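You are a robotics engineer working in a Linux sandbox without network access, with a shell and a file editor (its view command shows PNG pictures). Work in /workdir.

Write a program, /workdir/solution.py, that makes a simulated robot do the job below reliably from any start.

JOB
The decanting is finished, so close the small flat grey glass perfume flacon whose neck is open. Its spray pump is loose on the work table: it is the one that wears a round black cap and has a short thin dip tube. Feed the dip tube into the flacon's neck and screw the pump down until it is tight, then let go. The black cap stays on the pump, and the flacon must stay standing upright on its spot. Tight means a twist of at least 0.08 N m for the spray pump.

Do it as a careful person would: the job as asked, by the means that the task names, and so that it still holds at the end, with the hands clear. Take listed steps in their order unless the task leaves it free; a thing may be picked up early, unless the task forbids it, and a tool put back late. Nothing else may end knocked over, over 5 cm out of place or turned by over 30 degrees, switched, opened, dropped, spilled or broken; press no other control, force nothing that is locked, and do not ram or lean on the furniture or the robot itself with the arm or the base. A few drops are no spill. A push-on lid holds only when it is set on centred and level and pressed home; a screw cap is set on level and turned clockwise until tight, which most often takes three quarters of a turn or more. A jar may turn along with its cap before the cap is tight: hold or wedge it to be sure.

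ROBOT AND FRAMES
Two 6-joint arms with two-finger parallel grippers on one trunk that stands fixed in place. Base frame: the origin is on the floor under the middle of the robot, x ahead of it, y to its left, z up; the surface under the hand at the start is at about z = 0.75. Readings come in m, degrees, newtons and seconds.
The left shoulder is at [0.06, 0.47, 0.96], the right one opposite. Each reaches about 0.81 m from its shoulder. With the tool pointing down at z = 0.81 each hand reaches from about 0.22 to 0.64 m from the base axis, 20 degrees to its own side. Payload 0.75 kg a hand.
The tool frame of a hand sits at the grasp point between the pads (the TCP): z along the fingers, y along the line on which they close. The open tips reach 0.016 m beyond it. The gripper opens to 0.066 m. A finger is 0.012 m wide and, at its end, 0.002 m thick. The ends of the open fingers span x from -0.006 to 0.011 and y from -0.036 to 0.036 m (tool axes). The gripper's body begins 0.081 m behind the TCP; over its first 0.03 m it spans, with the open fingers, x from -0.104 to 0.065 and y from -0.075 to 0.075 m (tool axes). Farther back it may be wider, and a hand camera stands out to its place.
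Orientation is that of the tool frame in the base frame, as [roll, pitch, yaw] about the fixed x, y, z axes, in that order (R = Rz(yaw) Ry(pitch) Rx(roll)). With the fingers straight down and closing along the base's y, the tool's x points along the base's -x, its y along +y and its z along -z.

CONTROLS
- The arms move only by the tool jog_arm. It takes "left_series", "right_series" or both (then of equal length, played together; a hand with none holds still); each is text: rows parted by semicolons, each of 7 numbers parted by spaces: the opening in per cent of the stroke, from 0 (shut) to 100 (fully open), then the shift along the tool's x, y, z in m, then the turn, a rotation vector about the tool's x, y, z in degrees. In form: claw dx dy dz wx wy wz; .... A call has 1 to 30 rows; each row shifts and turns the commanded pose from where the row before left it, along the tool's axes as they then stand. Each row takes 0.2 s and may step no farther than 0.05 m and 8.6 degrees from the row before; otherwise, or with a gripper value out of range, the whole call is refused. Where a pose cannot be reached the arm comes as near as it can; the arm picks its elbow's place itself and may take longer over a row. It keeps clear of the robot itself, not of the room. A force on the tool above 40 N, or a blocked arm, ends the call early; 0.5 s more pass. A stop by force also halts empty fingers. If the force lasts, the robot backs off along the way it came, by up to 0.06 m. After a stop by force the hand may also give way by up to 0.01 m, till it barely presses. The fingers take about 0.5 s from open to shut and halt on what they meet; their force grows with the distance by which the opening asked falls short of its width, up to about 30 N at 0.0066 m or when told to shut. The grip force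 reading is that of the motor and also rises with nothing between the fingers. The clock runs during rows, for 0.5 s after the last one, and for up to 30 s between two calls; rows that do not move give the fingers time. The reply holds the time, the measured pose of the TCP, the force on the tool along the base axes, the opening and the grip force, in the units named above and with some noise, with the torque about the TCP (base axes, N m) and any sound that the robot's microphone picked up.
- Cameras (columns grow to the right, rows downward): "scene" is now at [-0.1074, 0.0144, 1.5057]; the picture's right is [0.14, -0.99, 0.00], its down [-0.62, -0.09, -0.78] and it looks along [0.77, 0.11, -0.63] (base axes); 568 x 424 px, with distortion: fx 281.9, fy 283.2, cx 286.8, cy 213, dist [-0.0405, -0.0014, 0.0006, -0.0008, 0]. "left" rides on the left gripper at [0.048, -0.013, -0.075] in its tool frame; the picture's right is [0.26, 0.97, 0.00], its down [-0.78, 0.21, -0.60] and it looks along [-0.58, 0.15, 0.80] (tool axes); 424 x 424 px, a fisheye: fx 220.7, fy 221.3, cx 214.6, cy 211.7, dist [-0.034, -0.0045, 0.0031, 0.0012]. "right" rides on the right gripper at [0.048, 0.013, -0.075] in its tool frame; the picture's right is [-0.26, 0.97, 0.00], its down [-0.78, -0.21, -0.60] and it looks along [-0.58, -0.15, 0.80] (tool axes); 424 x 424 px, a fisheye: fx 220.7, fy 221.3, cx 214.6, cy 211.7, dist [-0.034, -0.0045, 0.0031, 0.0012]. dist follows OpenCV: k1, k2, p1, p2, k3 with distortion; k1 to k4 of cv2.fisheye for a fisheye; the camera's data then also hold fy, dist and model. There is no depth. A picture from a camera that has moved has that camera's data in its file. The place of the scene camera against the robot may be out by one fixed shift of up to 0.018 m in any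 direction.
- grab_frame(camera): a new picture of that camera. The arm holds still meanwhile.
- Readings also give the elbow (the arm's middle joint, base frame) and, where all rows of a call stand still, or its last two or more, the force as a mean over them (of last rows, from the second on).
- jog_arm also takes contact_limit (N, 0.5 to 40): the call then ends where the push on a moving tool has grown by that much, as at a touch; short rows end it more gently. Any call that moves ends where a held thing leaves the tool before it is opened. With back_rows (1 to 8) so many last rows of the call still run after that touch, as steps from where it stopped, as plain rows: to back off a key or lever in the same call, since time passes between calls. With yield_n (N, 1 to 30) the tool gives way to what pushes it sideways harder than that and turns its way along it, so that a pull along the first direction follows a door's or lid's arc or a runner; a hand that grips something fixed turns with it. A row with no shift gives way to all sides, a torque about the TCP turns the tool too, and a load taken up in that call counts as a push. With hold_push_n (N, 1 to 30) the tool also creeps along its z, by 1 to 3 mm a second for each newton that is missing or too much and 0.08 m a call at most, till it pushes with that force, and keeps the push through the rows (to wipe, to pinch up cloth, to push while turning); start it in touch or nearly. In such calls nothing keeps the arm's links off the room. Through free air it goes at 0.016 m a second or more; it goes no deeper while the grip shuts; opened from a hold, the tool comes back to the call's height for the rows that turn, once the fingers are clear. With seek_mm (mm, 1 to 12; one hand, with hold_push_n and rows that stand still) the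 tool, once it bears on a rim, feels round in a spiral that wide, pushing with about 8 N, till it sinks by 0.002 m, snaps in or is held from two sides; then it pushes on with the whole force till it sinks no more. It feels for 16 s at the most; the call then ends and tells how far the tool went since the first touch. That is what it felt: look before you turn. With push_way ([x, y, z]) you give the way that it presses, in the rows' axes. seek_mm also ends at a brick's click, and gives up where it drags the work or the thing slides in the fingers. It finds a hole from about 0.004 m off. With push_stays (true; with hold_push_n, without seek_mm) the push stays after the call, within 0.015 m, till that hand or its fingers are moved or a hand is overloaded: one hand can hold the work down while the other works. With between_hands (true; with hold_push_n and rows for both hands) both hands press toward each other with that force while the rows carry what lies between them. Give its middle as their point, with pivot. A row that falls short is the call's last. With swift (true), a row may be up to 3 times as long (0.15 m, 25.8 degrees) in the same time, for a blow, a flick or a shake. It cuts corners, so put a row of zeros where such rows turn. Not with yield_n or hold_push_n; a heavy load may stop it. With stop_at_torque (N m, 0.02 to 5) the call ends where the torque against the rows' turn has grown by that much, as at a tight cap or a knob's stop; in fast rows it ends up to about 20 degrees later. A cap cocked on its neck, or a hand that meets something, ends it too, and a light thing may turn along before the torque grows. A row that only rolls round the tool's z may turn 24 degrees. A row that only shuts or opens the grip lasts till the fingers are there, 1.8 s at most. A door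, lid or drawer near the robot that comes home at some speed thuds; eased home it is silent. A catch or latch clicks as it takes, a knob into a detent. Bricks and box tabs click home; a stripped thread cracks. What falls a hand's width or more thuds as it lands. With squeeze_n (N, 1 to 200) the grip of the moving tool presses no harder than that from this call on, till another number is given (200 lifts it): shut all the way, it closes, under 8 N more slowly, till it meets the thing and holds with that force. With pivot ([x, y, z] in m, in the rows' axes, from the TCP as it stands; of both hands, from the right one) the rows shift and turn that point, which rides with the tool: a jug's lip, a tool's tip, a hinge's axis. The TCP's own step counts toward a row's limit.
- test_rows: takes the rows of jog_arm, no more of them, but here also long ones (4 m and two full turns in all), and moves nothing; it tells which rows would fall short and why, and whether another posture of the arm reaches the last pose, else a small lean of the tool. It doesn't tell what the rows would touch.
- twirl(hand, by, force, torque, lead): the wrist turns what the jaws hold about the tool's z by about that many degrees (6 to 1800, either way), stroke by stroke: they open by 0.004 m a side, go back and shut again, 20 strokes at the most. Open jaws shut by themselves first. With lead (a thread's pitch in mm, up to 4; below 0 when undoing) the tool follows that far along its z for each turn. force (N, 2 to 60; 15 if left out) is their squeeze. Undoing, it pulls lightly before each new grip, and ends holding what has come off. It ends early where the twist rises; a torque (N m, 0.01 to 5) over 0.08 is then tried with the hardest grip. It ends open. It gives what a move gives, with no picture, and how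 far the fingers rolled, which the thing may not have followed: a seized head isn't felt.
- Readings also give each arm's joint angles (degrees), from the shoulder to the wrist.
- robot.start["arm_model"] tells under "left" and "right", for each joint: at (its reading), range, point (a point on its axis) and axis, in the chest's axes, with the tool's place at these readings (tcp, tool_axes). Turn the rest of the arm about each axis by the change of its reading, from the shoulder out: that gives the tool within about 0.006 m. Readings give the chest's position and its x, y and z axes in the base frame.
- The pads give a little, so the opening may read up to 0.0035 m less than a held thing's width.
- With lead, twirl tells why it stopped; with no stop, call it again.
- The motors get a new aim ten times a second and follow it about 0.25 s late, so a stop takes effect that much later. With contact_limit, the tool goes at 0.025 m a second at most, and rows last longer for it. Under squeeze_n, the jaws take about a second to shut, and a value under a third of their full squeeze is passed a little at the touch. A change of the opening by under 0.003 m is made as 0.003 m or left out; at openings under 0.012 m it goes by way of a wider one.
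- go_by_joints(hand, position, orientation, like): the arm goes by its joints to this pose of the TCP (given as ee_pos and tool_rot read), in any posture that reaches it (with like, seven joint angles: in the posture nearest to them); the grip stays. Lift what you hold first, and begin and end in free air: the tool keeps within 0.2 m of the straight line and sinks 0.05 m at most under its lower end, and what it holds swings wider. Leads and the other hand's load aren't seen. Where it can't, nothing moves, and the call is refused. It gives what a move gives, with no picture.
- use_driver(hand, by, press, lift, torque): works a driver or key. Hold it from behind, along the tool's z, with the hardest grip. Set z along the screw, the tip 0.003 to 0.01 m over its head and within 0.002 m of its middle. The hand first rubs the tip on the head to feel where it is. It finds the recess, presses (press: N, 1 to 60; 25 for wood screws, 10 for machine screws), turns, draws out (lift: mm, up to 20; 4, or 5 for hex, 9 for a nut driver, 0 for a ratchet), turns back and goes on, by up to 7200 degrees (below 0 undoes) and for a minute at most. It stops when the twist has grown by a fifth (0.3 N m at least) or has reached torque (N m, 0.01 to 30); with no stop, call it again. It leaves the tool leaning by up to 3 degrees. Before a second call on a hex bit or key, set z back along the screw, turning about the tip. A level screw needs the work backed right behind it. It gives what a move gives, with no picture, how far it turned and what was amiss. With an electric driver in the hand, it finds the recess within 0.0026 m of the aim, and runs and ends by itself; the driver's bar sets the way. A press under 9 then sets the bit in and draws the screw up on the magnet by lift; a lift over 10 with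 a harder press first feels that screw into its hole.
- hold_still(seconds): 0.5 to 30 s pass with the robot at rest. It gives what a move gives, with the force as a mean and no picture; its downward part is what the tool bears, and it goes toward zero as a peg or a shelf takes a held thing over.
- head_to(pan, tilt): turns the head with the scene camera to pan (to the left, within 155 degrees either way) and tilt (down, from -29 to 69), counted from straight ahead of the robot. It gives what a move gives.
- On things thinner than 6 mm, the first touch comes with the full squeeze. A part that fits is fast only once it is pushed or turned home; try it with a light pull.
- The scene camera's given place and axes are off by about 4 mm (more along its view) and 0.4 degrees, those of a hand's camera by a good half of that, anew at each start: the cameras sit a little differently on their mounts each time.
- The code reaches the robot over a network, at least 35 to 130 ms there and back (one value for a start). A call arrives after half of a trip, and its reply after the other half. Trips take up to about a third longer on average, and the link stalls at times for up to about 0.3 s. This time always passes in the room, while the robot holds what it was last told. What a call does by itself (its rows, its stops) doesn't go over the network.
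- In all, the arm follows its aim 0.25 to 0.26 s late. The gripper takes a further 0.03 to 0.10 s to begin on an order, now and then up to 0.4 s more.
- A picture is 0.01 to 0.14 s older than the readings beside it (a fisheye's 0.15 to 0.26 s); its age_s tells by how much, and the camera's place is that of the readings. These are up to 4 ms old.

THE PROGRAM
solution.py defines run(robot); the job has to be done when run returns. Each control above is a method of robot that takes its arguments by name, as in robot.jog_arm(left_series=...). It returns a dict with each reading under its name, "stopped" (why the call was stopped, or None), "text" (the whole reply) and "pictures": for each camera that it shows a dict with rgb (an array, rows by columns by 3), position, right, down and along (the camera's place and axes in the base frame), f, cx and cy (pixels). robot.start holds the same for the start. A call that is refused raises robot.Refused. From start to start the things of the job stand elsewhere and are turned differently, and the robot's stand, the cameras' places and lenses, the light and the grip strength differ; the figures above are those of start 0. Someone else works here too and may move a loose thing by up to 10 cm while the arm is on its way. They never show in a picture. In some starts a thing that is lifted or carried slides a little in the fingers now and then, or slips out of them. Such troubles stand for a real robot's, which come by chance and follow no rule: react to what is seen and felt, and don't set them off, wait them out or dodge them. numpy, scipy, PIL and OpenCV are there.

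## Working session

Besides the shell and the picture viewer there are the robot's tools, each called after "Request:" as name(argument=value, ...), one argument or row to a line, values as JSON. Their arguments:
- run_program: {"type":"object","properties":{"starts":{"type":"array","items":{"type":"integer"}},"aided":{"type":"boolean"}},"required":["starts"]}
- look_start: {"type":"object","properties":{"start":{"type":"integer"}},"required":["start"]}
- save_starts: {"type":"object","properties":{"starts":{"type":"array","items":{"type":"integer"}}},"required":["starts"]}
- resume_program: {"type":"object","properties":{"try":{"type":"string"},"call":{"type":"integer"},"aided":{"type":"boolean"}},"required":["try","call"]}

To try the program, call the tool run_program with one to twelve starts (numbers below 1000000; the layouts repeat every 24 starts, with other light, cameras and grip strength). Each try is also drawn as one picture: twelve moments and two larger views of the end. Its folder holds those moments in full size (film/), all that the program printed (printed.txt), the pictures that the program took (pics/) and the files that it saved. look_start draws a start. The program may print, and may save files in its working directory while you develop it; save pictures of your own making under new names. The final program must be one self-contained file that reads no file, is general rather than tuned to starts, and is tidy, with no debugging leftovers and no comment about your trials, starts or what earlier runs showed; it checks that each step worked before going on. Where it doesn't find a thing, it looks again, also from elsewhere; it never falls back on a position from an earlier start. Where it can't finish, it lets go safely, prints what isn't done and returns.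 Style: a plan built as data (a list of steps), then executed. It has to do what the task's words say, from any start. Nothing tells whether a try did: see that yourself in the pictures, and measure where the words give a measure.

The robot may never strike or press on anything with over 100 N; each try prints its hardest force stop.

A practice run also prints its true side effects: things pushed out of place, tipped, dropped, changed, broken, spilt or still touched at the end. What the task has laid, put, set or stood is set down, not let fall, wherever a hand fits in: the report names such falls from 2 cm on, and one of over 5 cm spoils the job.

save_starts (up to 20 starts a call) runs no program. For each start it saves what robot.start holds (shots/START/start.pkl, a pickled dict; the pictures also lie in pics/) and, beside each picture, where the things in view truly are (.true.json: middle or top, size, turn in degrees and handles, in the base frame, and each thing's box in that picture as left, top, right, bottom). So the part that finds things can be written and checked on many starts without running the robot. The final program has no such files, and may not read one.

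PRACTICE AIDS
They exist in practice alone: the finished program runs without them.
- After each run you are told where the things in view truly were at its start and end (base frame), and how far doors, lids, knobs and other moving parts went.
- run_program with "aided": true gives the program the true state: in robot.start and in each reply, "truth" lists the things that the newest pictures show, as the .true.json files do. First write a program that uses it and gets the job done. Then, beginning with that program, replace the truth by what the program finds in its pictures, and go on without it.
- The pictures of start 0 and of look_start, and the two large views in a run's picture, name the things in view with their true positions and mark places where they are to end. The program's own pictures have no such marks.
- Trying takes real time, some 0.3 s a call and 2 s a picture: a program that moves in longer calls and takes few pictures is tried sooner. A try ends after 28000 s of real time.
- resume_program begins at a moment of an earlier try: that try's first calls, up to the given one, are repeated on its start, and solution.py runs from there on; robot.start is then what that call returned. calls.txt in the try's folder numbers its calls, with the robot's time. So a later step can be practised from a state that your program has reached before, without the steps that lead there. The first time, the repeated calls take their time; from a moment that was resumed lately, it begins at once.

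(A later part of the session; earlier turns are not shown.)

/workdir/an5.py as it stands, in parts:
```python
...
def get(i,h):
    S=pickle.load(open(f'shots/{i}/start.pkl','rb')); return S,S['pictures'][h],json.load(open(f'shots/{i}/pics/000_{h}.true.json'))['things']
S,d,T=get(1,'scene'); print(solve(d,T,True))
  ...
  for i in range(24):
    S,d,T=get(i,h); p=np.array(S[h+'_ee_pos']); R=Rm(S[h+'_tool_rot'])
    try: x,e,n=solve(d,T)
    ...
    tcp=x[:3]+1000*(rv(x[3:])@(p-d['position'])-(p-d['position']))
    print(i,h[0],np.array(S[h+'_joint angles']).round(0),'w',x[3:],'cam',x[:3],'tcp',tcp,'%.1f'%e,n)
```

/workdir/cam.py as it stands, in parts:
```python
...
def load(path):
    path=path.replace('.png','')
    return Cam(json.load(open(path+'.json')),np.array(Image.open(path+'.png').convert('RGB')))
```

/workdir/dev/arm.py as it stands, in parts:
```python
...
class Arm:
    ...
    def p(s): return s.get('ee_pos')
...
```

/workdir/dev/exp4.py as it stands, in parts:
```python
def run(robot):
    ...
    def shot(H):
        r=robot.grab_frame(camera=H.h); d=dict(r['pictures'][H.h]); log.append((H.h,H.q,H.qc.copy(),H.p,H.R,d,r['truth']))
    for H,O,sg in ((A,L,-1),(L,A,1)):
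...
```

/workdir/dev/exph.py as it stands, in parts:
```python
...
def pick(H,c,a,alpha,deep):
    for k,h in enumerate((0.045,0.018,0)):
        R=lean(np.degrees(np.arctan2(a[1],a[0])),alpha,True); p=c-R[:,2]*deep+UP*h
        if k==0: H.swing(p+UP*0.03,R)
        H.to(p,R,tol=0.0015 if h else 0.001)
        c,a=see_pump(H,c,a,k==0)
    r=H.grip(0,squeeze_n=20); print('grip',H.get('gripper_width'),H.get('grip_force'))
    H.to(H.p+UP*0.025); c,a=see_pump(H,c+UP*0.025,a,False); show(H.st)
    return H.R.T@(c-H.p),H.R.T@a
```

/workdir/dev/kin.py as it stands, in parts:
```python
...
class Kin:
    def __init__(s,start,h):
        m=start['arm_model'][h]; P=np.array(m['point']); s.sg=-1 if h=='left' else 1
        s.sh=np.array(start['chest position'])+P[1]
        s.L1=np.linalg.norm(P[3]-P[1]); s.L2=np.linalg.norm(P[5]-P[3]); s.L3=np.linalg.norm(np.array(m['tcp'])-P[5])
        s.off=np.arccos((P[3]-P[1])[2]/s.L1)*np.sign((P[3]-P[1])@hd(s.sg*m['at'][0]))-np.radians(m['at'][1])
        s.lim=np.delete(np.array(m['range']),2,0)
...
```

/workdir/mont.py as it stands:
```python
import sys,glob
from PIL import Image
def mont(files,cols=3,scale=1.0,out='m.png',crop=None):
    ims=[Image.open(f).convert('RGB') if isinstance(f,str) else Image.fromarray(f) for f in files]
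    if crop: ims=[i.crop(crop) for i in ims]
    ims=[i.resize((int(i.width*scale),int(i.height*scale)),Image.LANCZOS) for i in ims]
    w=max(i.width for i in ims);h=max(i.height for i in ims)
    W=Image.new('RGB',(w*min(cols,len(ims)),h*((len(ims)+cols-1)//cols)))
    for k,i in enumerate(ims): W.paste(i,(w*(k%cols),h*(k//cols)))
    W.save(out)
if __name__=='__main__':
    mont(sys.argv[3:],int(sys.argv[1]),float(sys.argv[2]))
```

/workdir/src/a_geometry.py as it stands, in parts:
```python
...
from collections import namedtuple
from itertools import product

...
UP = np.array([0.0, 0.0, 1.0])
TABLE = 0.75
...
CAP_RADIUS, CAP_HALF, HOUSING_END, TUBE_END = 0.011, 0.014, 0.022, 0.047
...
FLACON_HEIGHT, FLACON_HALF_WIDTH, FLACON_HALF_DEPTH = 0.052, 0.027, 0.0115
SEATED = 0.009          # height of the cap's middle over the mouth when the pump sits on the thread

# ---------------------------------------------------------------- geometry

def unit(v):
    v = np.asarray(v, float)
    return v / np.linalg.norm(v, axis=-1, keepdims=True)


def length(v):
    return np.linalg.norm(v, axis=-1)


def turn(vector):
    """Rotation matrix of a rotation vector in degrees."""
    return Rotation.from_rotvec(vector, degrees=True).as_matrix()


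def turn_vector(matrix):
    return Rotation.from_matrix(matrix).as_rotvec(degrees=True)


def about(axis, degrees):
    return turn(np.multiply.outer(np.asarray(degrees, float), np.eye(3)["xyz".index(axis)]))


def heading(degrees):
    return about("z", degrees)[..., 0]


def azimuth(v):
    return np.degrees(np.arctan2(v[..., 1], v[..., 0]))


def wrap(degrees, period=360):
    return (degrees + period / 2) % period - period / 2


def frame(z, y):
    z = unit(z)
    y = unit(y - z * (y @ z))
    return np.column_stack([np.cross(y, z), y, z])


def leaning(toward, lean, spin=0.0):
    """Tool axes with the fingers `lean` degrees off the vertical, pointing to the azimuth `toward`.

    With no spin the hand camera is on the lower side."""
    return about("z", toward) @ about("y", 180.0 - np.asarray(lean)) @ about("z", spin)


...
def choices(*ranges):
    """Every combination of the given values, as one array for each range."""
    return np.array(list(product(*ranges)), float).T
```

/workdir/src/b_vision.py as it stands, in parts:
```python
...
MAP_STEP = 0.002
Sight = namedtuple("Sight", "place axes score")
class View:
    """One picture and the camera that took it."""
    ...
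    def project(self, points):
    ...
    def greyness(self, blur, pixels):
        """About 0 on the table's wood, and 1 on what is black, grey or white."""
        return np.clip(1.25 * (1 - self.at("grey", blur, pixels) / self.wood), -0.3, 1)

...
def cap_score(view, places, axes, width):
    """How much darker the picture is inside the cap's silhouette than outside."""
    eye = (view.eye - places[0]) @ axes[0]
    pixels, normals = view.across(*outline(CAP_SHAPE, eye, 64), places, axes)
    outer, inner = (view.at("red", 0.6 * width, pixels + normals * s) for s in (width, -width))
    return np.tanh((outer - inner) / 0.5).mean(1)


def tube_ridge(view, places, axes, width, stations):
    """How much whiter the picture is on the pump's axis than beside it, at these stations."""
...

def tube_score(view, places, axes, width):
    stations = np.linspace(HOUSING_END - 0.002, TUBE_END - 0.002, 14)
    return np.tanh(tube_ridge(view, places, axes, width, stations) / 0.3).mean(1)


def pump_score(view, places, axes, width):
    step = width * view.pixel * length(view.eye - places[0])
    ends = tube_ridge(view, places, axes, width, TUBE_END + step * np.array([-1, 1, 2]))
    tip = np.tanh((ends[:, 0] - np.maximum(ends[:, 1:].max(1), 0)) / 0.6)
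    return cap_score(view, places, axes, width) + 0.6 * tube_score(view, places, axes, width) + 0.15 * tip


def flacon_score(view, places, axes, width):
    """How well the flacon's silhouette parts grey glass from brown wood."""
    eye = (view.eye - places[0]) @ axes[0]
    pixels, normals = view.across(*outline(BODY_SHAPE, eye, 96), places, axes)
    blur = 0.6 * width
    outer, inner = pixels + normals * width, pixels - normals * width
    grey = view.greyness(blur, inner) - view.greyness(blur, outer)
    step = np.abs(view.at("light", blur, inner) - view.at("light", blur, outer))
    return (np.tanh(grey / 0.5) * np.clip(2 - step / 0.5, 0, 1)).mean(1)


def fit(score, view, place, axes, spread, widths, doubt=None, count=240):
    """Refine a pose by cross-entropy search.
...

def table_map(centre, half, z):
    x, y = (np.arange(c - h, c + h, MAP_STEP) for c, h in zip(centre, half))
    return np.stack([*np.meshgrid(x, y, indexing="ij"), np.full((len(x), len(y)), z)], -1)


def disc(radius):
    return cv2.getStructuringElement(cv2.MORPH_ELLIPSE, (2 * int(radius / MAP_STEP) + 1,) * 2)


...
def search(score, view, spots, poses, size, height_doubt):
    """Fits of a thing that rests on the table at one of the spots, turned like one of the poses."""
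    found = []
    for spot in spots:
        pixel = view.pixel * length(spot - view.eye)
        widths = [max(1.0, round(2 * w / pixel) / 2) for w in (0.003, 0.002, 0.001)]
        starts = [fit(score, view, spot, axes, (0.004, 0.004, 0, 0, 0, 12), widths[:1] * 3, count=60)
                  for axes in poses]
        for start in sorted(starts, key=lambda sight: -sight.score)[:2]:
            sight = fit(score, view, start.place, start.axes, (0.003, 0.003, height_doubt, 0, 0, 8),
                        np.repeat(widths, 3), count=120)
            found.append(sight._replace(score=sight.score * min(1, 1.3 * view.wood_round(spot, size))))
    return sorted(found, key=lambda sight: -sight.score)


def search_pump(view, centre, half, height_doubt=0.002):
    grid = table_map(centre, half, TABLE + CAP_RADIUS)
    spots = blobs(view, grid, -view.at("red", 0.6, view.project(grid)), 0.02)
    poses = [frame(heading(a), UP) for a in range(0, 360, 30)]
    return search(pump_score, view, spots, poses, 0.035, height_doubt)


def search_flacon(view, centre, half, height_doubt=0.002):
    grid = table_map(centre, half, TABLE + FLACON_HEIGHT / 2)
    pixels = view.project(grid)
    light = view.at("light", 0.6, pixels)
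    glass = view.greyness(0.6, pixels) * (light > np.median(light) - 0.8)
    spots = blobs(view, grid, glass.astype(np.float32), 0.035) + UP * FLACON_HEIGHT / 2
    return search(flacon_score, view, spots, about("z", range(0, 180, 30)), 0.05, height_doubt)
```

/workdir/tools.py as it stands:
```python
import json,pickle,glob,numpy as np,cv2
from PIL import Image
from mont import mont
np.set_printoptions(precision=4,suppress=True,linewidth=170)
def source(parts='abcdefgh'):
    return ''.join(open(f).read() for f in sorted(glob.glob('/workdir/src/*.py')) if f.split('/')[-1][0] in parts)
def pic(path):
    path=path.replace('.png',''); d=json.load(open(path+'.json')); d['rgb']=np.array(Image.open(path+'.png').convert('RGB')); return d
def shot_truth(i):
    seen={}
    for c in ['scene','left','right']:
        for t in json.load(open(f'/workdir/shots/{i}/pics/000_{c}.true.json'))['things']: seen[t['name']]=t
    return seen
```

```bash
cd /workdir; python - <<'E'
s=open('src/a_geometry.py').read()
s=s.replace('''    return turn(np.multiply.outer(np.asarray(degrees, float), np.eye(3)["xyz".index(axis)]))
''','''    """Rotation matrices about one of the base axes."""
    angle = np.radians(np.asarray(degrees, float))
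    k = "xyz".index(axis)
    i, j = (k + 1) % 3, (k + 2) % 3
    matrix = np.zeros(angle.shape + (3, 3))
    matrix[..., k, k] = 1
    matrix[..., i, i] = matrix[..., j, j] = np.cos(angle)
    matrix[..., j, i], matrix[..., i, j] = np.sin(angle), -np.sin(angle)
    return matrix


def apply(matrix, vector):
    return (matrix @ np.asarray(vector, float)[..., None])[..., 0]
''')
s=s.replace('''

# ---------------------------------------------------------------- geometry
''','''

class Setback(Exception):
    """A step did not work out."""


# ---------------------------------------------------------------- geometry
''')
open('src/a_geometry.py','w').write(s)
E
cat > src/c_arm.py <<'E'


# ---------------------------------------------------------------- arms

FULL_OPENING = 0.066
REACH = 0.578                                        # farther out, joint friction reads as a large force
PLAY = np.array([0.12, 1.0, 0.3, 0.2, 0.2, 0.25])    # degrees by which each joint trails its command
STIFFNESS = np.array([5.0, 5.4, 7.0, 1.0, 1.0, 1.0])  # N m per degree

Posture = namedtuple("Posture", "place axes elbow wrist")


class Linkage:
    """Kinematics of one arm, for many poses at once, with the wrist always bent the same way."""

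    def __init__(self, start, side):
        model = start["arm_model"][side]
        shoulder, elbow, wrist = np.array(model["point"])[[1, 3, 5]]
        self.sign = -1 if side == "left" else 1
        self.shoulder = np.array(start["chest position"]) + shoulder
        self.upper, self.fore = length(elbow - shoulder), length(wrist - elbow)
        self.hand = length(np.array(model["tcp"]) - wrist)
        ahead = (elbow - shoulder) @ heading(self.sign * model["at"][0])
        self.crank = np.degrees(np.arctan2(ahead, (elbow - shoulder)[2])) - model["at"][1]
        self.limits = np.delete(np.array(model["range"]), 2, 0) + [4, -4]
        self.limits[2, 0] = self.bend(REACH) + self.crank
        self.limits[4, 0] = 12

    def bend(self, distance):
        cosine = (distance ** 2 - self.upper ** 2 - self.fore ** 2) / (2 * self.upper * self.fore)
        return np.degrees(np.arccos(np.clip(cosine, -1, 1)))

    def posture(self, joints):
        q = np.moveaxis(np.asarray(joints), -1, 0)
        base = about("z", self.sign * q[0])
        elbow = self.shoulder + (base @ about("y", q[1] + self.crank))[..., 2] * self.upper
        fore = base @ about("y", q[1] + q[2])
        wrist = elbow + fore[..., 2] * self.fore
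        axes = fore @ about("z", self.sign * q[3]) @ about("y", q[4]) @ about("z", self.sign * q[5])
        return Posture(wrist + axes[..., 2] * self.hand, axes, elbow, wrist)

    def joints(self, place, axes):
        wrist = place - axes[..., 2] * self.hand - self.shoulder
        bend = self.bend(length(wrist))
        lifted = np.arctan2(self.fore * np.sin(np.radians(bend)), self.upper + self.fore * np.cos(np.radians(bend)))
        pitch = np.degrees(np.arctan2(length(wrist[..., :2]), wrist[..., 2]) - lifted)
        m = np.swapaxes(about("z", azimuth(wrist)) @ about("y", pitch + bend), -1, -2) @ axes
        return np.stack([self.sign * azimuth(wrist), pitch - self.crank, bend + self.crank,
                         self.sign * azimuth(m[..., 2]), np.degrees(np.arccos(np.clip(m[..., 2, 2], -1, 1))),
                         self.sign * np.degrees(np.arctan2(m[..., 2, 1], -m[..., 2, 0]))], -1)

    def slack(self, joints):
        """Degrees to the nearest limit; below zero where the posture is not to be used."""
        return np.minimum(joints - self.limits[:, 0], self.limits[:, 1] - joints).min(-1)

    def jacobian(self, joints):
        """Shift (m) and turn (degrees) of the tool for each degree of each joint."""
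        now, moved = self.posture(joints), self.posture(joints + 0.01 * np.eye(6))
        return np.hstack([moved.place - now.place, turn_vector(moved.axes @ now.axes.T)]).T / 0.01


class Link:
    """The robot and its latest readings."""

    def __init__(self, robot):
        self.robot, self.readings = robot, robot.start

    def call(self, control, **arguments):
        try:
            reply = getattr(self.robot, control)(**arguments)
        except self.robot.Refused as refusal:
            raise Setback(f"{control} was refused: {refusal}") from refusal
        self.readings = {**self.readings, **reply}
        return reply

    def view(self, camera):
        return View(self.call("grab_frame", camera=camera)["pictures"][camera])


class Arm:
    """One arm, steered by its joints so that their play and sag can be allowed for."""

    def __init__(self, link, side):
        self.link, self.side = link, side
        self.linkage = Linkage(link.robot.start, side)
        self.camera = np.array([0.048, 0.013 * self.linkage.sign, -0.075])
        self.opening = min(float(self.read("gripper_width")), FULL_OPENING)
        self.aim = self.joints      # the joints as commanded
        self.sag = np.zeros(6)      # command less reading, in the middle of the play
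        self.way = np.zeros(6)      # the way in which each joint moved last

    def read(self, name):
        return np.array(self.link.readings[f"{self.side}_{name}"], float)

    @property
    def place(self):
        return self.read("ee_pos")

    @property
    def axes(self):
        return Rotation.from_euler("xyz", self.read("tool_rot"), degrees=True).as_matrix()

    @property
    def joints(self):
        """The joint readings, refined by the finer reading of the tool's place."""
        joints = np.delete(self.read("joint angles"), 2)
        miss = self.place - self.linkage.posture(joints).place
        system = np.vstack([self.linkage.jacobian(joints)[:3] * 1000, np.eye(6)])
        return joints + np.linalg.lstsq(system, np.r_[miss * 1000, np.zeros(6)], rcond=None)[0]

    def view(self):
        return self.link.view(self.side)

    def rows(self, aims, pace):
        """Rows that lead the command through these joint values, at a share of the greatest pace."""
        joints = [self.aim]
        for aim in aims:
            fine = self.linkage.posture(np.linspace(joints[-1], aim, 9))
            shift = length(np.diff(fine.place, axis=0)).max() * 8
            twist = length(turn_vector(fine.axes[1:] @ fine.axes[:-1].transpose(0, 2, 1))).max() * 8
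            count = max(shift / 0.045, twist / 8.2, np.abs(aim - joints[-1]).max() / 10) / pace
            joints.extend(np.linspace(joints[-1], aim, max(1, int(np.ceil(count))) + 1)[1:])
        places, axes, _, _ = self.linkage.posture(np.array(joints))
        return [[*((places[i + 1] - places[i]) @ axes[i]), *turn_vector(axes[i].T @ axes[i + 1])]
                for i in range(len(joints) - 1)]

    def command(self, aims, pace=1.0, rest=1, **options):
        """Send the command through these joint values; returns why it was stopped, or None."""
        claw = 100 * self.opening / FULL_OPENING
        rows = [" ".join(f"{v:.6f}" for v in (claw, *row)) for row in self.rows(aims, pace) + [[0] * 6] * rest]
        stopped = None
        while rows and not stopped:
            series = {f"{self.side}_series": ";".join(rows[:30])}
            stopped, rows = self.link.call("jog_arm", **series, **options)["stopped"], rows[30:]
        if len(aims):
            self.aim = np.array(aims[-1])
        if stopped or np.abs(self.aim - self.joints).max() > 8:
            self.aim, self.way = self.joints, np.zeros(6)
        return stopped

    def follow(self, path, pace=1.0, free=True, **options):
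        """Bring the joint readings along a path; `free` says that the tool touches nothing."""
        first = last = self.joints
        lead, way, aims = self.aim - first, self.way, []
        for joints in path:
            moving, sign = np.abs(joints - last) > 0.03, np.sign(joints - last)
            needed = np.where(moving & (sign != way), self.sag + 0.85 * PLAY * sign, lead)
            if np.abs(needed - lead).max() > 0.5 and np.abs(joints - last).max() > 0.6:
                aims.append(last + needed)
            lead, way, last = needed, np.where(moving, sign, way), joints
            aims.append(joints + lead)
        stopped = self.command(aims, pace, **options)
        if stopped:
            raise Setback(f"the {self.side} arm was stopped: {stopped}")
        self.way = way
        if free:
            now = self.joints
            self.sag = np.where(np.abs(now - first) > 0.4, self.aim - now - PLAY * way, self.sag)

    def line(self, place, axes):
        """The joints along a straight line from where the tool is."""
        twist = turn_vector(axes @ self.axes.T)
        count = int(np.ceil(max(1, length(place - self.place) / 0.025, length(twist) / 8)))
        share = np.arange(1, count + 1)[:, None] / count
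        return self.linkage.joints(self.place + share * (place - self.place), turn(share * twist) @ self.axes)

    def move(self, place, axes=None, within=None, pace=0.6, free=True):
        """Move in a straight line, and then trim the pose until it is right to `within` metres."""
        axes = self.axes if axes is None else axes
        path = self.line(place, axes)
        jumps = np.abs(np.diff([self.joints, *path], axis=0)).max()
        if self.linkage.slack(path).min() < min(-9, self.linkage.slack(self.joints) - 1) or jumps > 60:
            raise Setback(f"the {self.side} arm cannot reach there")
        self.follow(path, pace, free)
        for _ in range(4 if within else 0):
            if length(place - self.place) < within and length(turn_vector(axes @ self.axes.T)) < 1.0:
                break
            self.follow([self.joints + self.correction(place, axes)], free=free)

    def correction(self, place, axes):
        """A small change of the joints toward a pose that avoids reversing the slackest of them."""
        weights = np.repeat([1 / 0.0003, 1 / 0.5], 3)
        system = np.vstack([self.linkage.jacobian(self.joints) * weights[:, None], 0.7 * np.eye(6)])
        wanted = np.r_[np.r_[place - self.place, turn_vector(axes @ self.axes.T)] * weights, np.zeros(6)]
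        options = []
        for used in ([0, 1, 2, 3, 4, 5], [0, 2, 3, 4, 5], [0, 3, 4, 5]):
            change = np.zeros(6)
            change[used] = np.linalg.lstsq(system[:, used], wanted, rcond=None)[0]
            reversing = (change * self.way < -0.03) @ [0, 3, 1, 0, 0, 0]
            options.append((((system @ change - wanted) ** 2).sum() + reversing, change))
        return min(options, key=lambda option: option[0])[1]

    def lower(self, most, step=0.002):
        """Go down in short steps until something bears the tool; returns whether it does."""
        start, axes, stalls = self.place, self.axes, 0
        while start[2] - self.place[2] < most - step / 2 and stalls < 2:
            height = self.place[2]
            self.move(np.r_[start[:2], height - step], axes, free=False)
            stalls = stalls + 1 if height - self.place[2] < 0.35 * step else 0
        return stalls == 2

    def press(self, force):
        """Set the command so that the tool bears down with about this force."""
        joints = self.joints
        levers = -np.degrees(self.linkage.jacobian(joints)[2])
        loaded = joints + self.sag + PLAY * np.sign(levers * force) + levers * force / STIFFNESS
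        self.command([np.where(np.abs(levers) > 0.05, loaded, self.aim)])
        self.way = np.where(np.abs(levers) > 0.05, np.sign(levers * force), self.way)

    def open(self, opening):
        self.opening = opening
        self.command([], rest=2)

    def shut(self, force):
        self.opening = 0.0
        self.command([], squeeze_n=force)

    def holds_cap(self):
        return self.opening == 0 and abs(self.read("gripper_width") - 2 * CAP_RADIUS + 0.001) < 0.004
E
cat > src/d_planning.py <<'E'


# ---------------------------------------------------------------- planning

DECK_EDGE, DECK_TOP = 0.22, 0.795       # the robot's own platform
CLUTTER_TOP = 0.93                      # whatever is not bare wood may stand this high
GLARE = 40                              # looking this way, the lamp's reflection hides the white tube
PAD = np.array([0.001, 0.0, 0.009])     # where the cap's middle lies between the fingers
FEED_SLANT = 35                         # the lean of the grip that can stand the pump upright

# Balls that cover a finger (outward from the pad, along z, radius) and the rest of a hand (x, y, z, radius).
FINGER_BALLS = np.array([[0.002, 0.010, 0.006], [0.005, -0.002, 0.008], [0.007, -0.017, 0.011],
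                         [0.011, -0.036, 0.016], [0.015, -0.060, 0.022]])
HAND_BALLS = np.array([[0, y, -0.097, 0.024] for y in (-0.055, -0.02, 0.02, 0.055)] + [
    [0.048, 0, -0.090, 0.022], [-0.05, 0, -0.115, 0.025], [-0.083, 0, -0.105, 0.028],
    [0, 0, -0.14, 0.04], [0, 0, -0.2, 0.045]])
FINGERTIPS = 4                          # so many of the balls come first and may reach the table


def balls(arm, joints, opening):
    """Centres and radii of balls that cover an arm, the wider the less sure their place is."""
    place, axes, elbow, wrist = arm.linkage.posture(joints)
    hand = np.vstack([[[0.002, side * (opening / 2 + y), z, r] for y, z, r in FINGER_BALLS for side in (1, -1)],
                      HAND_BALLS])
    centres = place[..., None, :] + hand[:, :3] @ np.swapaxes(axes, -1, -2)
    forearm = wrist[..., None, :] + np.linspace(0.25, 1, 4)[:, None] * (elbow - wrist)[..., None, :]
    radii = hand[:, 3] + np.minimum(0.05 * length(hand[:, :3]), 0.008)
    return np.concatenate([centres, forearm], -2), np.r_[radii, [0.05] * 4]


def gap_between(first, second):
    """The least gap between two sets of balls."""
    distances = length(first[0][..., :, None, :] - second[0][..., None, :, :])
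    return (distances - first[1][:, None] - second[1]).min((-1, -2))


def shortfall(value, wanted, scale):
    return (np.maximum(wanted - value, 0) / scale) ** 2


class Table:
    """What stands in the arms' way: the clutter round the bare wood, the robot's deck and the flacon."""

    def __init__(self, view):
        grid = table_map((0.4, 0.0), (0.45, 0.6), TABLE)
        pixels = view.project(grid)
        wood = (view.greyness(1.0, pixels) < 0.8) & (view.at("grey", 1.0, pixels) > 2 * view.wood)
        wood = cv2.morphologyEx(np.uint8(wood), cv2.MORPH_OPEN, disc(0.008))
        bare = cv2.morphologyEx(wood, cv2.MORPH_CLOSE, disc(0.05)) | (grid[..., 0] < DECK_EDGE + 0.04)
        inside, outside = (cv2.distanceTransform(np.uint8(m), cv2.DIST_L2, 5) for m in (bare, 1 - bare))
        self.corner, self.free = grid[0, 0, :2], (inside - outside) * MAP_STEP
        self.flacon = None

    def room(self, points):
        """The level distance to the nearest clutter."""
        cells = np.clip((points[..., :2] - self.corner) / MAP_STEP, 0, np.array(self.free.shape) - 1).astype(int)
        return self.free[cells[..., 0], cells[..., 1]]

    def from_flacon(self, points):
        half = np.array([FLACON_HALF_WIDTH, FLACON_HALF_DEPTH])
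        aside = np.maximum(np.abs(((points - self.flacon.place) @ about("z", azimuth(self.flacon.axes[:, 0])))[..., :2]) - half, 0)
        return np.hypot(length(aside), np.maximum(points[..., 2] - TABLE - FLACON_HEIGHT + 0.006, 0))

    def gap(self, cover, flacon=True):
        """The least gap between a set of balls and anything that stands here."""
        centres, radii = cover
        x, z = centres[..., 0], centres[..., 2]
        gaps = [np.where(np.arange(len(radii)) < FINGERTIPS, 1.0, z - TABLE),
                np.hypot(np.maximum(x - DECK_EDGE, 0), np.maximum(z - DECK_TOP, 0)),
                np.hypot(np.maximum(self.room(centres) + 0.03, 0), np.maximum(z - CLUTTER_TOP, 0))]
        if flacon and self.flacon:
            gaps.append(self.from_flacon(centres))
        return (np.min(gaps, 0) - radii).min(-1)

    def cost(self, arm, places, axes, opening, rise=0.0, flacon=True):
        """How awkward tool poses are, together with the poses `rise` above them; infinite where they cannot be."""
        total = 0
        for height in {0.0, rise / 2, rise}:
            joints = arm.linkage.joints(places + height * UP, axes)
            slack, gap = arm.linkage.slack(joints), self.gap(balls(arm, joints, opening), flacon)
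            here = shortfall(slack, 12, 8) + shortfall(gap, 0.02, 0.008) + shortfall(joints[..., 4], 28, 12)
            total = np.maximum(total, np.where((slack > 0) & (gap > 0), here, np.inf))
        return total


def grip_pose(cap, tube, slant, spin, roll):
    """Tool poses that take a lying pump by its cap, slanted toward the tube and rolled about it."""
    axes = about("z", tube) @ about("x", roll) @ leaning(0.0, slant, spin)
    return cap - axes @ PAD, axes


def feed_pose(mouth, toward, height):
    """Tool poses that hold the pump upright with the cap's middle this far over the mouth."""
    axes = leaning(toward, 90.0 - FEED_SLANT)
    return mouth + height * UP - axes @ PAD, axes


def viewpoints(arm, target):
    """Tool poses that have the target in the clear part of the hand's picture, and the lines of sight."""
    toward, lean, spin, ahead, distance = choices(range(0, 360, 15), (0, 15, 30, 45, 60, 75), (0, 180),
                                                  (0.0, 0.025), (0.13, 0.16, 0.2, 0.25))
    axes = leaning(toward, lean, spin)
    sight = unit(np.outer(ahead, [1, 0, 0]) + 0.016 * UP - arm.camera) * distance[:, None]
    return target - apply(axes, arm.camera + sight), axes, apply(axes, sight)


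def elevation(sight):
    return np.degrees(np.arcsin(-unit(sight)[..., 2]))


def dazzle(sight):
    """How much a line of sight runs into the glare on the table."""
    return shortfall(np.hypot(wrap(azimuth(sight) - GLARE), 0.7 * (elevation(sight) - 25)), 45, 10)


def cheapest(costs, what):
    if not np.isfinite(np.min(costs)):
        raise Setback(f"there is no room or reach to {what}")
    return np.unravel_index(np.argmin(costs), np.shape(costs))
E
cat > t_plan.py <<'E'
from tools import *
import time
exec(source('abcd'))
class R: pass
for i in range(24):
    st=pickle.load(open(f'shots/{i}/start.pkl','rb')); r=R(); r.start=st; link=Link(r); arms=[Arm(link,'left'),Arm(link,'right')]
    T=shot_truth(i); t0=time.time(); tb=Table(View(st['pictures']['scene']))
    f=T['small perfume flacon']; p=T['round flacon cap']; mouth=np.array(f['centre'])+UP*.026; tb.flacon=Sight(mouth,about('z',f['yaw']),1)
    cap=np.array(p['centre']); tube=p['yaw']-90
    out='%2d'%i
    for a in arms:
        slant,spin,roll=choices(range(-50,41,5),(0,180),(-16,-8,0,8,16))
        c=tb.cost(a,*grip_pose(cap,tube,slant,spin,roll),0.036,0.06)+(roll/10)**2+(slant/30)**2
        k=np.argmin(c); out+=' | %s pick %.1f %d %d %d'%(a.side[0],c[k],slant[k],spin[k],roll[k]) if np.isfinite(c[k]) else ' | -'
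        tw=np.arange(-180,180,10.); P,A=feed_pose(mouth,tw,0.009)
        c=tb.cost(a,P,A,0.022,0.08,False)+dazzle(heading(tw)-0.5*UP)
        out+=' feed '+' '.join('%d:%.0f'%(t,x) for t,x in zip(tw,c) if x<3)
    print(out)
E
python t_plan.py
```

```text
 0 | l pick 7.5 -30 0 8 feed -100:0 -90:0 -80:0 -70:1 -30:0 -20:0 -10:0 0:1 | r pick 5.6 -10 0 -16 feed -20:0 -10:0 0:0 10:2 70:2 80:0 90:0 100:0 110:0 120:1
 1 | l pick 0.4 -20 0 0 feed -110:0 -100:0 -90:0 -80:1 -40:0 -30:0 -20:0 -10:1 | r pick 4.6 -20 0 -16 feed -60:0 -50:0 -40:0 -30:0 -20:0 -10:0 0:0 10:2 70:2 80:0 90:0 100:0 110:0 120:0 130:0 140:0 150:0 160:3
 2 | l pick 0.4 -20 0 0 feed -140:1 -130:0 -120:0 -110:0 -100:0 -90:0 -80:2 -50:3 -40:3 -30:3 -20:3 -10:3 0:3 | r pick 4.6 -20 0 -16 feed -180:1 -60:2 -50:3 -40:3 -30:3 -20:3 -10:3 0:3 80:0 90:0 100:0 110:0 120:0 130:0 140:0 150:0 160:0 170:0
 3 | l pick 10.2 -15 0 16 feed -70:0 -60:2 -30:1 -20:0 -10:0 0:0 10:2 | - feed 0:2 10:2 80:0 90:0 100:0
 4 | l pick 0.9 -15 0 0 feed -130:1 -120:0 -110:0 -100:0 -90:0 -80:0 -70:0 -60:2 -30:1 -20:0 -10:0 0:0 10:2 | - feed 0:1 10:2 80:0 90:0 100:0
 5 | l pick 2.8 -40 180 0 feed -90:0 -80:0 -40:0 -30:0 -20:1 | r pick 3.8 -15 0 -16 feed -60:1 -50:0 -40:0 -30:0 -20:0 -10:0 0:0 10:2 70:2 80:0 90:0 100:0 110:0 120:0 130:0 140:0 150:1
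 6 | l pick 4.2 0 180 -8 feed -120:1 -110:0 -100:0 -90:0 -80:0 -70:0 -60:2 -30:1 -20:0 -10:0 0:0 10:2 | - feed 0:1 10:2 80:0 90:0 100:0
 7 | l pick 1.1 -30 0 0 feed  | - feed -30:1 -20:0 -10:0 0:0 10:2 70:2 80:0 90:0 100:2
 8 | l pick 0.4 -20 0 0 feed -130:2 -120:0 -110:0 -100:0 -90:0 -80:0 -70:3 -40:1 -30:0 -20:0 -10:0 0:0 10:3 | r pick 4.7 -15 0 -16 feed -30:0 -20:0 -10:0 0:0 10:2 70:3 80:0 90:0 100:0 110:0 120:0 130:0 140:1
 9 | l pick 0.4 -20 0 0 feed -130:1 -120:0 -110:0 -100:0 -90:0 -80:1 -50:3 -40:0 -30:1 -20:2 -10:2 0:3 | r pick 4.6 -20 0 -16 feed -50:0 -40:0 -30:1 -20:2 -10:2 0:2 70:3 80:0 90:0 100:0 110:0 120:0 130:0 140:0 150:0 160:0
10 | l pick 0.7 -20 180 0 feed -100:0 -90:0 -80:0 -70:2 -40:2 -30:0 -20:0 -10:0 0:2 | r pick 6.1 -30 180 -16 feed -40:2 -30:0 -20:0 -10:0 0:0 10:2 70:2 80:0 90:0 100:0 110:0 120:0
11 | l pick 1.2 -30 0 0 feed -140:2 -130:0 -120:0 -110:0 -100:0 -90:0 -80:2 -50:2 -40:2 -30:3 -20:3 -10:3 0:3 | r pick 1.2 -15 0 -8 feed -60:2 -50:1 -40:2 -30:3 -20:3 -10:3 0:3 80:0 90:0 100:0 110:0 120:0 130:0 140:0 150:0 160:0 170:0
12 | l pick 0.4 -20 0 0 feed -90:0 -80:0 -40:1 -30:0 -20:1 | r pick 4.6 -20 0 -16 feed -50:0 -40:0 -30:0 -20:0 -10:0 0:0 10:2 70:2 80:0 90:0 100:0 110:0 120:0 130:0 140:3
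13 | l pick 0.4 -20 0 0 feed -80:1 -70:2 -40:1 -30:1 | r pick 4.6 -20 0 -16 feed -50:1 -40:0 -30:0 -20:0 -10:0 0:0 10:2 70:2 80:0 90:0 100:0 110:0 120:0 130:1
14 | l pick 3.0 -35 0 8 feed -110:1 -100:0 -90:0 -80:0 -70:2 -40:2 -30:0 -20:0 -10:0 0:1 | r pick 3.8 -15 0 -16 feed -40:1 -30:0 -20:0 -10:0 0:0 10:2 70:2 80:0 90:0 100:0 110:0 120:0 130:0
15 | l pick 1.2 -30 0 0 feed -130:1 -120:0 -110:0 -100:0 -90:0 -80:2 -50:2 -40:3 -30:3 -20:3 -10:3 | r pick 1.2 -15 0 -8 feed -180:1 -70:1 -60:0 -50:1 -40:3 -30:3 -20:3 -10:3 0:3 80:0 90:0 100:0 110:0 120:0 130:0 140:0 150:0 160:0 170:0
16 | l pick 0.1 -10 0 0 feed -100:1 -90:0 -80:0 -70:0 -30:0 -20:0 -10:0 0:1 | - feed -20:1 -10:0 0:0 10:2 70:2 80:0 90:0 100:0
17 | l pick 1.1 -30 0 0 feed -150:1 -140:0 -130:0 -120:0 -110:0 -100:0 -90:0 -80:0 -70:2 -40:0 -30:0 -20:1 -10:1 0:2 | - feed -20:1 -10:1 0:2 80:0 90:0 100:0 110:0 120:0 130:0 140:0
18 | l pick 1.1 -15 0 0 feed -130:1 -120:0 -110:0 -100:0 -90:0 -80:0 -70:1 -40:2 -30:0 -20:0 -10:0 0:0 10:2 | r pick 7.1 -15 0 -16 feed -20:1 -10:0 0:0 10:2 80:0 90:0 100:0 110:0 120:0 130:1
19 | l pick 0.4 -20 0 0 feed -100:1 -90:0 -80:0 -40:1 -30:0 -20:0 | r pick 4.6 -20 0 -16 feed -60:1 -50:0 -40:0 -30:0 -20:0 -10:0 0:0 10:2 70:2 80:0 90:0 100:0 110:0 120:0 130:0 140:0 150:2
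20 | l pick 1.2 -30 0 0 feed  | r pick 1.2 -15 0 -8 feed -50:1 -40:0 -30:0 -20:0 -10:0 0:0 10:2 70:2 80:0 90:0 100:1
21 | l pick 0.4 -20 0 0 feed -140:0 -130:0 -120:0 -110:0 -100:0 -90:0 -80:0 -50:3 -40:0 -30:1 -20:2 -10:2 0:3 | r pick 4.6 -20 0 -16 feed -40:2 -30:1 -20:2 -10:2 0:3 80:0 90:0 100:0 110:0 120:0 130:0 140:0 150:0
22 | l pick 0.4 -20 180 0 feed -160:0 -150:0 -140:0 -130:0 -120:0 -110:0 -100:0 -90:0 -80:0 -70:0 -40:0 -30:0 -20:1 -10:2 0:2 | r pick 4.7 -15 0 -16 feed 0:2 80:1 90:0 100:0 110:0 120:0 130:1
23 | l pick 0.1 -10 0 0 feed -80:0 -70:0 -60:2 -30:1 -20:0 -10:0 0:0 | - feed 0:0 10:2 70:2 80:0
```

```bash
cd /workdir; python - <<'E'
s=open('src/b_vision.py').read()
i=s.index('def tube_score'); j=s.index('def flacon_score')
s=s[:i]+'''def pump_score(view, places, axes, width, shown=TUBE_END):
    """A black cap with a white tube, of which so much, counted from the cap's middle, is in the open."""
    score = cap_score(view, places, axes, width)
    stations = np.linspace(HOUSING_END - 0.002, TUBE_END - 0.002, 14)
    if shown > stations[1]:
        ridge = tube_ridge(view, places, axes, width, stations[stations < shown])
        score = score + 0.6 * np.tanh(ridge / 0.3).mean(1)
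    if shown >= TUBE_END:
        step = width * view.pixel * length(view.eye - places[0])
        ends = tube_ridge(view, places, axes, width, TUBE_END + step * np.array([-1, 1, 2]))
        score = score + 0.15 * np.tanh((ends[:, 0] - np.maximum(ends[:, 1:].max(1), 0)) / 0.6)
    return score


'''+s[j:]
s=s.replace('''def table_map(''','''def refine(score, view, guess, shift, tilt, spin=None):
    """Fit a thing whose pose is known to about `shift` metres and `tilt` and `spin` degrees."""
    first = max(1.5, 0.8 * shift / (view.pixel * length(guess.place - view.eye)))
    widths = np.round(2 * np.geomspace(first, 1.5, 4)) / 2
    spread = [shift] * 3 + [tilt, tilt, tilt if spin is None else spin]
    return fit(score, view, guess.place, guess.axes, spread, [*np.repeat(widths, 3), 1.5, 1.5])


def table_map(''')
s=s.replace('''def search_pump(view, centre, half, height_doubt=0.002):
''','''def search_pump(view, centre, half, height_doubt):
''').replace('''def search_flacon(view, centre, half, height_doubt=0.002):
''','''def search_flacon(view, centre, half, height_doubt):
''')
s=s.replace('''    return sorted(found, key=lambda sight: -sight.score)
''','''    return max(found, key=lambda sight: sight.score, default=Sight(np.zeros(3), np.eye(3), 0.0))
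''').replace('"""Fits of a thing that rests','"""The best fit of a thing that rests')
s=s.replace('''    x, y = (np.arange(c - h, c + h, MAP_STEP) for c, h in zip(centre, half))''','''    x, y = (np.arange(c - h, c + h, MAP_STEP) for c, h in zip(centre, np.broadcast_to(half, 2)))''')
open('src/b_vision.py','w').write(s)
s=open('src/a_geometry.py').read()
s=s.replace("from itertools import product","from functools import partial\nfrom itertools import product")
open('src/a_geometry.py','w').write(s)
s=open('src/c_arm.py').read()
s=s.replace('''        self.aim = self.joints      # the''','''        self.load = None            # the held pump, in the tool's frame
        self.aim = self.joints      # the''')
s=s.replace('''    def view(self):
        return self.link.view(self.side)
''','''    @property
    def held(self):
        """The held pump in the base frame."""
        return Sight(self.place + self.axes @ self.load.place, self.axes @ self.load.axes, self.load.score)

    def in_tool(self, sight):
        return Sight((sight.place - self.place) @ self.axes, self.axes.T @ sight.axes, sight.score)

    def view(self):
        return self.link.view(self.side)
''')
s=s.replace('''        self.opening = opening
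        self.command([], rest=2)''','''        self.opening, self.load = opening, None
        self.command([], rest=2)''')
open('src/c_arm.py','w').write(s)
s=open('src/d_planning.py').read()
s=s.replace('''    return cap - axes @ PAD, axes


def feed''','''    places = cap - axes @ PAD
    lowest = ((TIP_CORNERS - PAD) @ axes[..., 2, :, None])[..., 0].min(-1) + CAP_RADIUS
    return places + axes[..., 2] * (np.maximum(0.0015 - lowest, 0) / axes[..., 2, 2])[..., None], axes


def feed''')
s=s.replace('''FINGERTIPS = 4 ''','''TIP_CORNERS = np.array(list(product((-0.006, 0.011), (-0.02, 0.02), (0.016,))))
FINGERTIPS = 4 ''')
s=s.replace('''FEED_SLANT = 35 ''','''PICK_OPENING = 0.036
HOVER = 0.075                           # this far over a grip the hand clears the flacon
FEED_SLANT = 35 ''')
s=s.replace('''def balls(arm, joints, opening):
    """Centres and radii of balls that cover an arm, the wider the less sure their place is."""
    place, axes, elbow, wrist = arm.linkage.posture(joints)
    hand = np.vstack([[[0.002, side * (opening / 2 + y), z, r] for y, z, r in FINGER_BALLS for side in (1, -1)],
                      HAND_BALLS])
''','''def balls(arm, joints, opening, load=None):
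    """Centres and radii of balls that cover an arm, the wider the less sure their place is."""
    place, axes, elbow, wrist = arm.linkage.posture(joints)
    half = max(opening / 2, CAP_RADIUS)
    hand = np.vstack([[[0.002, side * (half + y), z, r] for y, z, r in FINGER_BALLS for side in (1, -1)],
                      HAND_BALLS])
    if load:
        hand = np.vstack([hand, [*load.place, CAP_HALF], [*(load.place + TUBE_END * load.axes[:, 2]), 0.002]])
''')
s=s.replace('''        aside = np.maximum(np.abs(((points - self.flacon.place) @ about("z", azimuth(self.flacon.axes[:, 0])))[..., :2]) - half, 0)
''','''        local = (points - self.flacon.place) @ about("z", azimuth(self.flacon.axes[:, 0]))
        aside = np.maximum(np.abs(local[..., :2]) - half, 0)
''')
s+='''

def route(table, arm, other, goal):
    """Joint corners of the shortest way to a goal that stays high and clear of the table's things and the other arm."""
    def exits(joints):
        place, axes, _, _ = arm.linkage.posture(joints)
        options = [joints - [0, lift, 0, 0, 0, 0] for lift in (0, 5, 12, 22, 35)]
        options += list(arm.linkage.joints(place + np.outer([0.06, 0.12], 0.5 * UP - axes[:, 2]), axes))
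        return [q for q in options if q is options[0] or (arm.linkage.slack(q) > -9 and np.abs(q - joints).max() < 50)]

    start, others = arm.joints, balls(other, other.joints, other.opening, other.load)
    ways = []
    for out, back in product(exits(start), exits(goal)):
        corners = np.array([start, out, back, goal])
        path = np.vstack([np.linspace(a, b, n) for a, b, n in zip(corners, corners[1:], (5, 30, 5))])
        cover = balls(arm, path, arm.opening, arm.load)
        lowest = (cover[0][..., 2] - cover[1]).min(-1) - TABLE - FLACON_HEIGHT
        gaps = np.array([table.gap(cover), gap_between(cover, others), lowest])
        wanted = np.minimum(np.minimum(gaps[:, :1], gaps[:, -1:]) - 0.002, 0.025)
        lack = np.maximum(wanted - gaps, 0).max()
        ways.append((1e4 * lack + np.abs(np.diff(corners, axis=0)).max(1).sum(), lack, corners[1:]))
    _, lack, corners = min(ways, key=lambda way: way[0])
    if lack > 0.015:
        raise Setback(f"the {arm.side} arm has no clear way")
    return corners
'''
open('src/d_planning.py','w').write(s)
E
cat > src/e_job.py <<'E'


# ---------------------------------------------------------------- the job

WORK_CENTRE, WORK_HALF = np.array([0.42, 0.0, TABLE]), (0.23, 0.32)
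PUMP_SEEN, FLACON_SEEN = 0.55, 0.33     # the least scores that count as a sighting
PUMP_SURE, FLACON_SURE = 0.7, 0.42


class Job:
    def __init__(self, robot):
        self.link = Link(robot)
        self.arms = [Arm(self.link, side) for side in ("left", "right")]
        self.table = Table(View(robot.start["pictures"]["scene"]))
        self.pump = None        # where the pump lies
        self.feeder = None      # the arm that brings the pump to the neck
        self.surveys = 0

    def other(self, arm):
        return self.arms[arm is self.arms[0]]

    # ---- moving about

    def travel(self, arm, place, axes):
        goal = arm.linkage.joints(place, axes)
        if arm.linkage.slack(goal) < -9:
            raise Setback(f"the {arm.side} arm cannot reach there")
        arm.follow(route(self.table, arm, self.other(arm), goal), pace=0.7 if arm.load else 1.0)

    def park(self, arm):
        toward = 25 * arm.linkage.sign
        place = arm.linkage.shoulder + 0.25 * heading(toward) + 0.07 * UP
        if length(place - arm.place) > 0.03:
            self.travel(arm, place, leaning(toward, 0))

    def look_from(self, arm, target, distance, slope, avoid=()):
        """Bring a free hand's camera to look at a target from about this distance and elevation."""
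        places, axes, sights = viewpoints(arm, target)
        costs = (self.table.cost(arm, places, axes, FULL_OPENING) + dazzle(sights)
                 + ((length(sights) - distance) / 0.03) ** 2 + ((elevation(sights) - slope) / 12) ** 2
                 + shortfall(places[:, 2], TABLE + 0.11, 0.005))
        for toward in avoid:
            costs += shortfall(np.abs(wrap(azimuth(sights) - toward)), 60, 20)
        best = cheapest(costs, "look at the table")
        if arm.opening < FULL_OPENING:
            arm.open(FULL_OPENING)
        self.travel(arm, places[best], axes[best])
        return arm.view(), azimuth(sights[best])

    # ---- finding the things

    def survey(self):
        """Find the flacon and the pump with the head camera, and with the hands' if that leaves doubt."""
        for arm in self.arms:
            self.park(arm)
        self.link.call("head_to", pan=(0, 8, -8)[self.surveys % 3], tilt=58)
        view = self.link.view("scene")
        self.table = Table(view)
        pump = search_pump(view, WORK_CENTRE, WORK_HALF, 0.001)
        flacon = search_flacon(view, WORK_CENTRE, WORK_HALF, 0.001)
        for arm in self.arms:
            if pump.score > PUMP_SURE and flacon.score > FLACON_SURE and (self.surveys == 0 or arm is self.arms[1]):
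                break
            target = flacon.place if flacon.score > FLACON_SEEN else WORK_CENTRE
            view, _ = self.look_from(arm, target * [1, 1, 0] + TABLE * UP, 0.25, 70)
            pump = max(pump, search_pump(view, WORK_CENTRE, WORK_HALF, 0.003), key=lambda sight: sight.score)
            flacon = max(flacon, search_flacon(view, WORK_CENTRE, WORK_HALF, 0.003), key=lambda sight: sight.score)
            self.park(arm)
        self.surveys += 1
        if flacon.score < FLACON_SEEN:
            raise Setback("the flacon is not to be seen standing on the table")
        self.table.flacon = flacon
        if pump.score < PUMP_SEEN:
            raise Setback("the pump is not to be seen on the table")
        self.pump = pump

    def sight_pump(self, view):
        """Find the lying pump in a close picture, near where it was or farther off."""
        for half in (0.05, 0.14):
            sight = search_pump(view, self.pump.place, half, 0.005)
            if sight.score > PUMP_SURE:
                self.pump = refine(pump_score, view, sight, 0.003, 2)
                return
        raise Setback("the pump is not where it was seen")

    def sight_flacon(self, view, guess):
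        """Find the flacon in a close picture, near where it was or farther off."""
        for half in (0.06, 0.15):
            sight = search_flacon(view, guess.place, half, 0.005)
            if sight.score > FLACON_SEEN:
                return refine(flacon_score, view, sight, 0.003, 2)
        return None

    # ---- picking up and laying down

    def lying(self):
        """The lying pump's place and the azimuth of its tube."""
        return self.pump.place, azimuth(self.pump.axes[:, 2])

    def grip_cost(self, arm, cap, tube, slant, spin, roll):
        level = cap * [1, 1, 0] + (TABLE + CAP_RADIUS) * UP
        return self.table.cost(arm, *grip_pose(level, tube, slant, spin, roll), PICK_OPENING, HOVER) + (roll / 10) ** 2

    def feed_costs(self, arm, towards):
        mouth = self.table.flacon.place * [1, 1, 0] + (TABLE + FLACON_HEIGHT) * UP
        return (self.table.cost(arm, *feed_pose(mouth, towards, SEATED), 0, 0.08, flacon=False)
                + dazzle(heading(towards) - 0.5 * UP))

    def plan_feed_grip(self):
        """The arm and grip that take the pump as it lies so that it can be stood upright over the neck."""
        costs = [self.grip_cost(arm, *self.lying(), FEED_SLANT, 180, 0)
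                 + self.feed_costs(arm, np.arange(0, 360, 5)).min() for arm in self.arms]
        return min(costs), self.arms[np.argmin(costs)], (FEED_SLANT, 180, 0)

    def plan_carry(self):
        """The arm, grip, and new place and azimuth that lay the pump ready for the feeding grip."""
        cap, tube = self.lying()
        x, y, toward = choices(np.arange(0.27, 0.48, 0.03), np.arange(-0.24, 0.25, 0.03), range(0, 360, 15))
        spots = np.column_stack([x, y, np.full_like(x, TABLE + CAP_RADIUS)])
        ready = np.min([np.max([self.grip_cost(arm, spots, toward + off, FEED_SLANT, 180, 0) for off in (-10, 10)], 0)
                        + self.feed_costs(arm, np.arange(0, 360, 5)).min() for arm in self.arms], 0)
        for point in (spots, spots + TUBE_END * heading(toward), spots - 0.1 * heading(toward)):
            ready += shortfall(self.table.from_flacon(point), 0.07, 0.02)
        ready += shortfall(self.table.room(spots), 0.07, 0.02) + length(spots - cap) / 0.3
        ready = np.minimum(ready, 25 + 100 * length(spots - [0.33, 0, TABLE]) + shortfall(self.table.from_flacon(spots), 0.1, 0.01))
        few = np.argsort(ready)[:250]
        grips = choices(range(-50, 41, 5), (0, 180), (-16, -8, 0, 8, 16))
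        plans = []
        for arm in self.arms:
            picks = self.grip_cost(arm, cap, tube, *grips) + (grips[0] / 30) ** 2
            for k in np.argsort(picks)[:12]:
                costs = picks[k] + ready[few] + self.grip_cost(arm, spots[few], toward[few], *grips[:, k])
                best = few[np.argmin(costs)]
                plans.append((costs.min(), arm, tuple(grips[:, k]), spots[best], toward[best]))
        return plans[cheapest([plan[0] for plan in plans], "pick up the pump")[0]]

    def pick_up(self, planner):
        """Hover over the pump, plan anew by what the hand sees, go down on the cap and lift it."""
        plan = planner()
        for _ in range(4):
            cost, arm, grip = plan[:3]
            cheapest([cost], "take the pump")
            self.park(self.other(arm))
            if arm.opening != FULL_OPENING:
                arm.open(FULL_OPENING)
            place, axes = grip_pose(*self.lying(), *grip)
            self.travel(arm, place * [1, 1, 0] + (TABLE + 0.018 + HOVER) * UP, axes)
            view, before = arm.view(), self.pump
            self.sight_pump(view)
            flacon = search_flacon(view, self.pump.place, 0.14, 0.005)
            if flacon.score > FLACON_SURE:
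                self.table.flacon = flacon
            near = length((self.pump.place - before.place)[:2]) < 0.03 and abs(wrap(self.lying()[1] - azimuth(before.axes[:, 2]))) < 20
            plan = planner()
            if near and self.grip_cost(arm, *self.lying(), *grip) < min(cost, plan[0]) + 3:
                break
        else:
            raise Setback("the hand does not come to rest over the pump")
        arm.open(PICK_OPENING)
        for height, within, doubt in ((0.06, None, None), (0.025, 0.002, 0.005), (0.003, 0.001, 0.003)):
            place, axes = grip_pose(*self.lying(), *grip)
            arm.move(place + height * UP, axes, within, free=height > 0.01)
            if doubt:
                self.pump = refine(pump_score, arm.view(), self.pump, doubt, 2)
                if self.pump.score < PUMP_SEEN:
                    raise Setback("the pump is no longer under the hand")
        place, axes = grip_pose(*self.lying(), *grip)
        arm.move(place, axes, free=False)
        load = arm.in_tool(self.pump)
        arm.shut(25)
        if not arm.holds_cap():
            raise Setback("the fingers missed the cap")
        arm.load = Sight(load.place * [1, 0, 1], frame(load.axes[:, 2] * [1, 0, 1], np.array([0, 1.0, 0])), load.score)
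        arm.move(arm.place + HOVER * UP)
        self.check_load(arm, arm.view())
        return arm, grip

    def check_load(self, arm, view, shown=TUBE_END):
        """See that the pump is still in the fingers, and how it sits there."""
        if not arm.holds_cap():
            raise Setback("the pump has slipped out of the fingers")
        score = partial(pump_score, shown=shown)
        sight = max((refine(score, view, arm.held, *doubt) for doubt in ((0.001, 1.5), (0.003, 6))),
                    key=lambda sight: sight.score)
        arm.load = arm.in_tool(sight)

    def lay_down(self, arm, spot, axes):
        """Set the held pump down with its cap on a spot and leave it there."""
        place = spot - axes @ arm.load.place
        self.travel(arm, place + HOVER * UP, axes)
        if not arm.holds_cap():
            raise Setback("the pump has slipped out of the fingers")
        arm.move(place + 0.008 * UP, axes)
        arm.lower(0.018, 0.0025)
        self.pump = arm.held
        arm.open(2 * CAP_RADIUS + 0.006)
        arm.open(PICK_OPENING)
        arm.move(arm.place + HOVER * UP)
        self.sight_pump(arm.view())

    def stage_pump(self):
        """Lay the pump anew until one of the arms can take it with the feeding grip."""
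        for _ in range(3):
            if self.plan_feed_grip()[0] < 8:
                return
            arm, grip = self.pick_up(self.plan_carry)
            _, _, _, spot, toward = self.plan_carry()
            self.lay_down(arm, spot, grip_pose(spot, toward, *grip)[1])
        raise Setback("the pump does not come to lie within reach")

    def take_pump(self):
        self.feeder, _ = self.pick_up(self.plan_feed_grip)
E
echo
```

```text
(no output)
```

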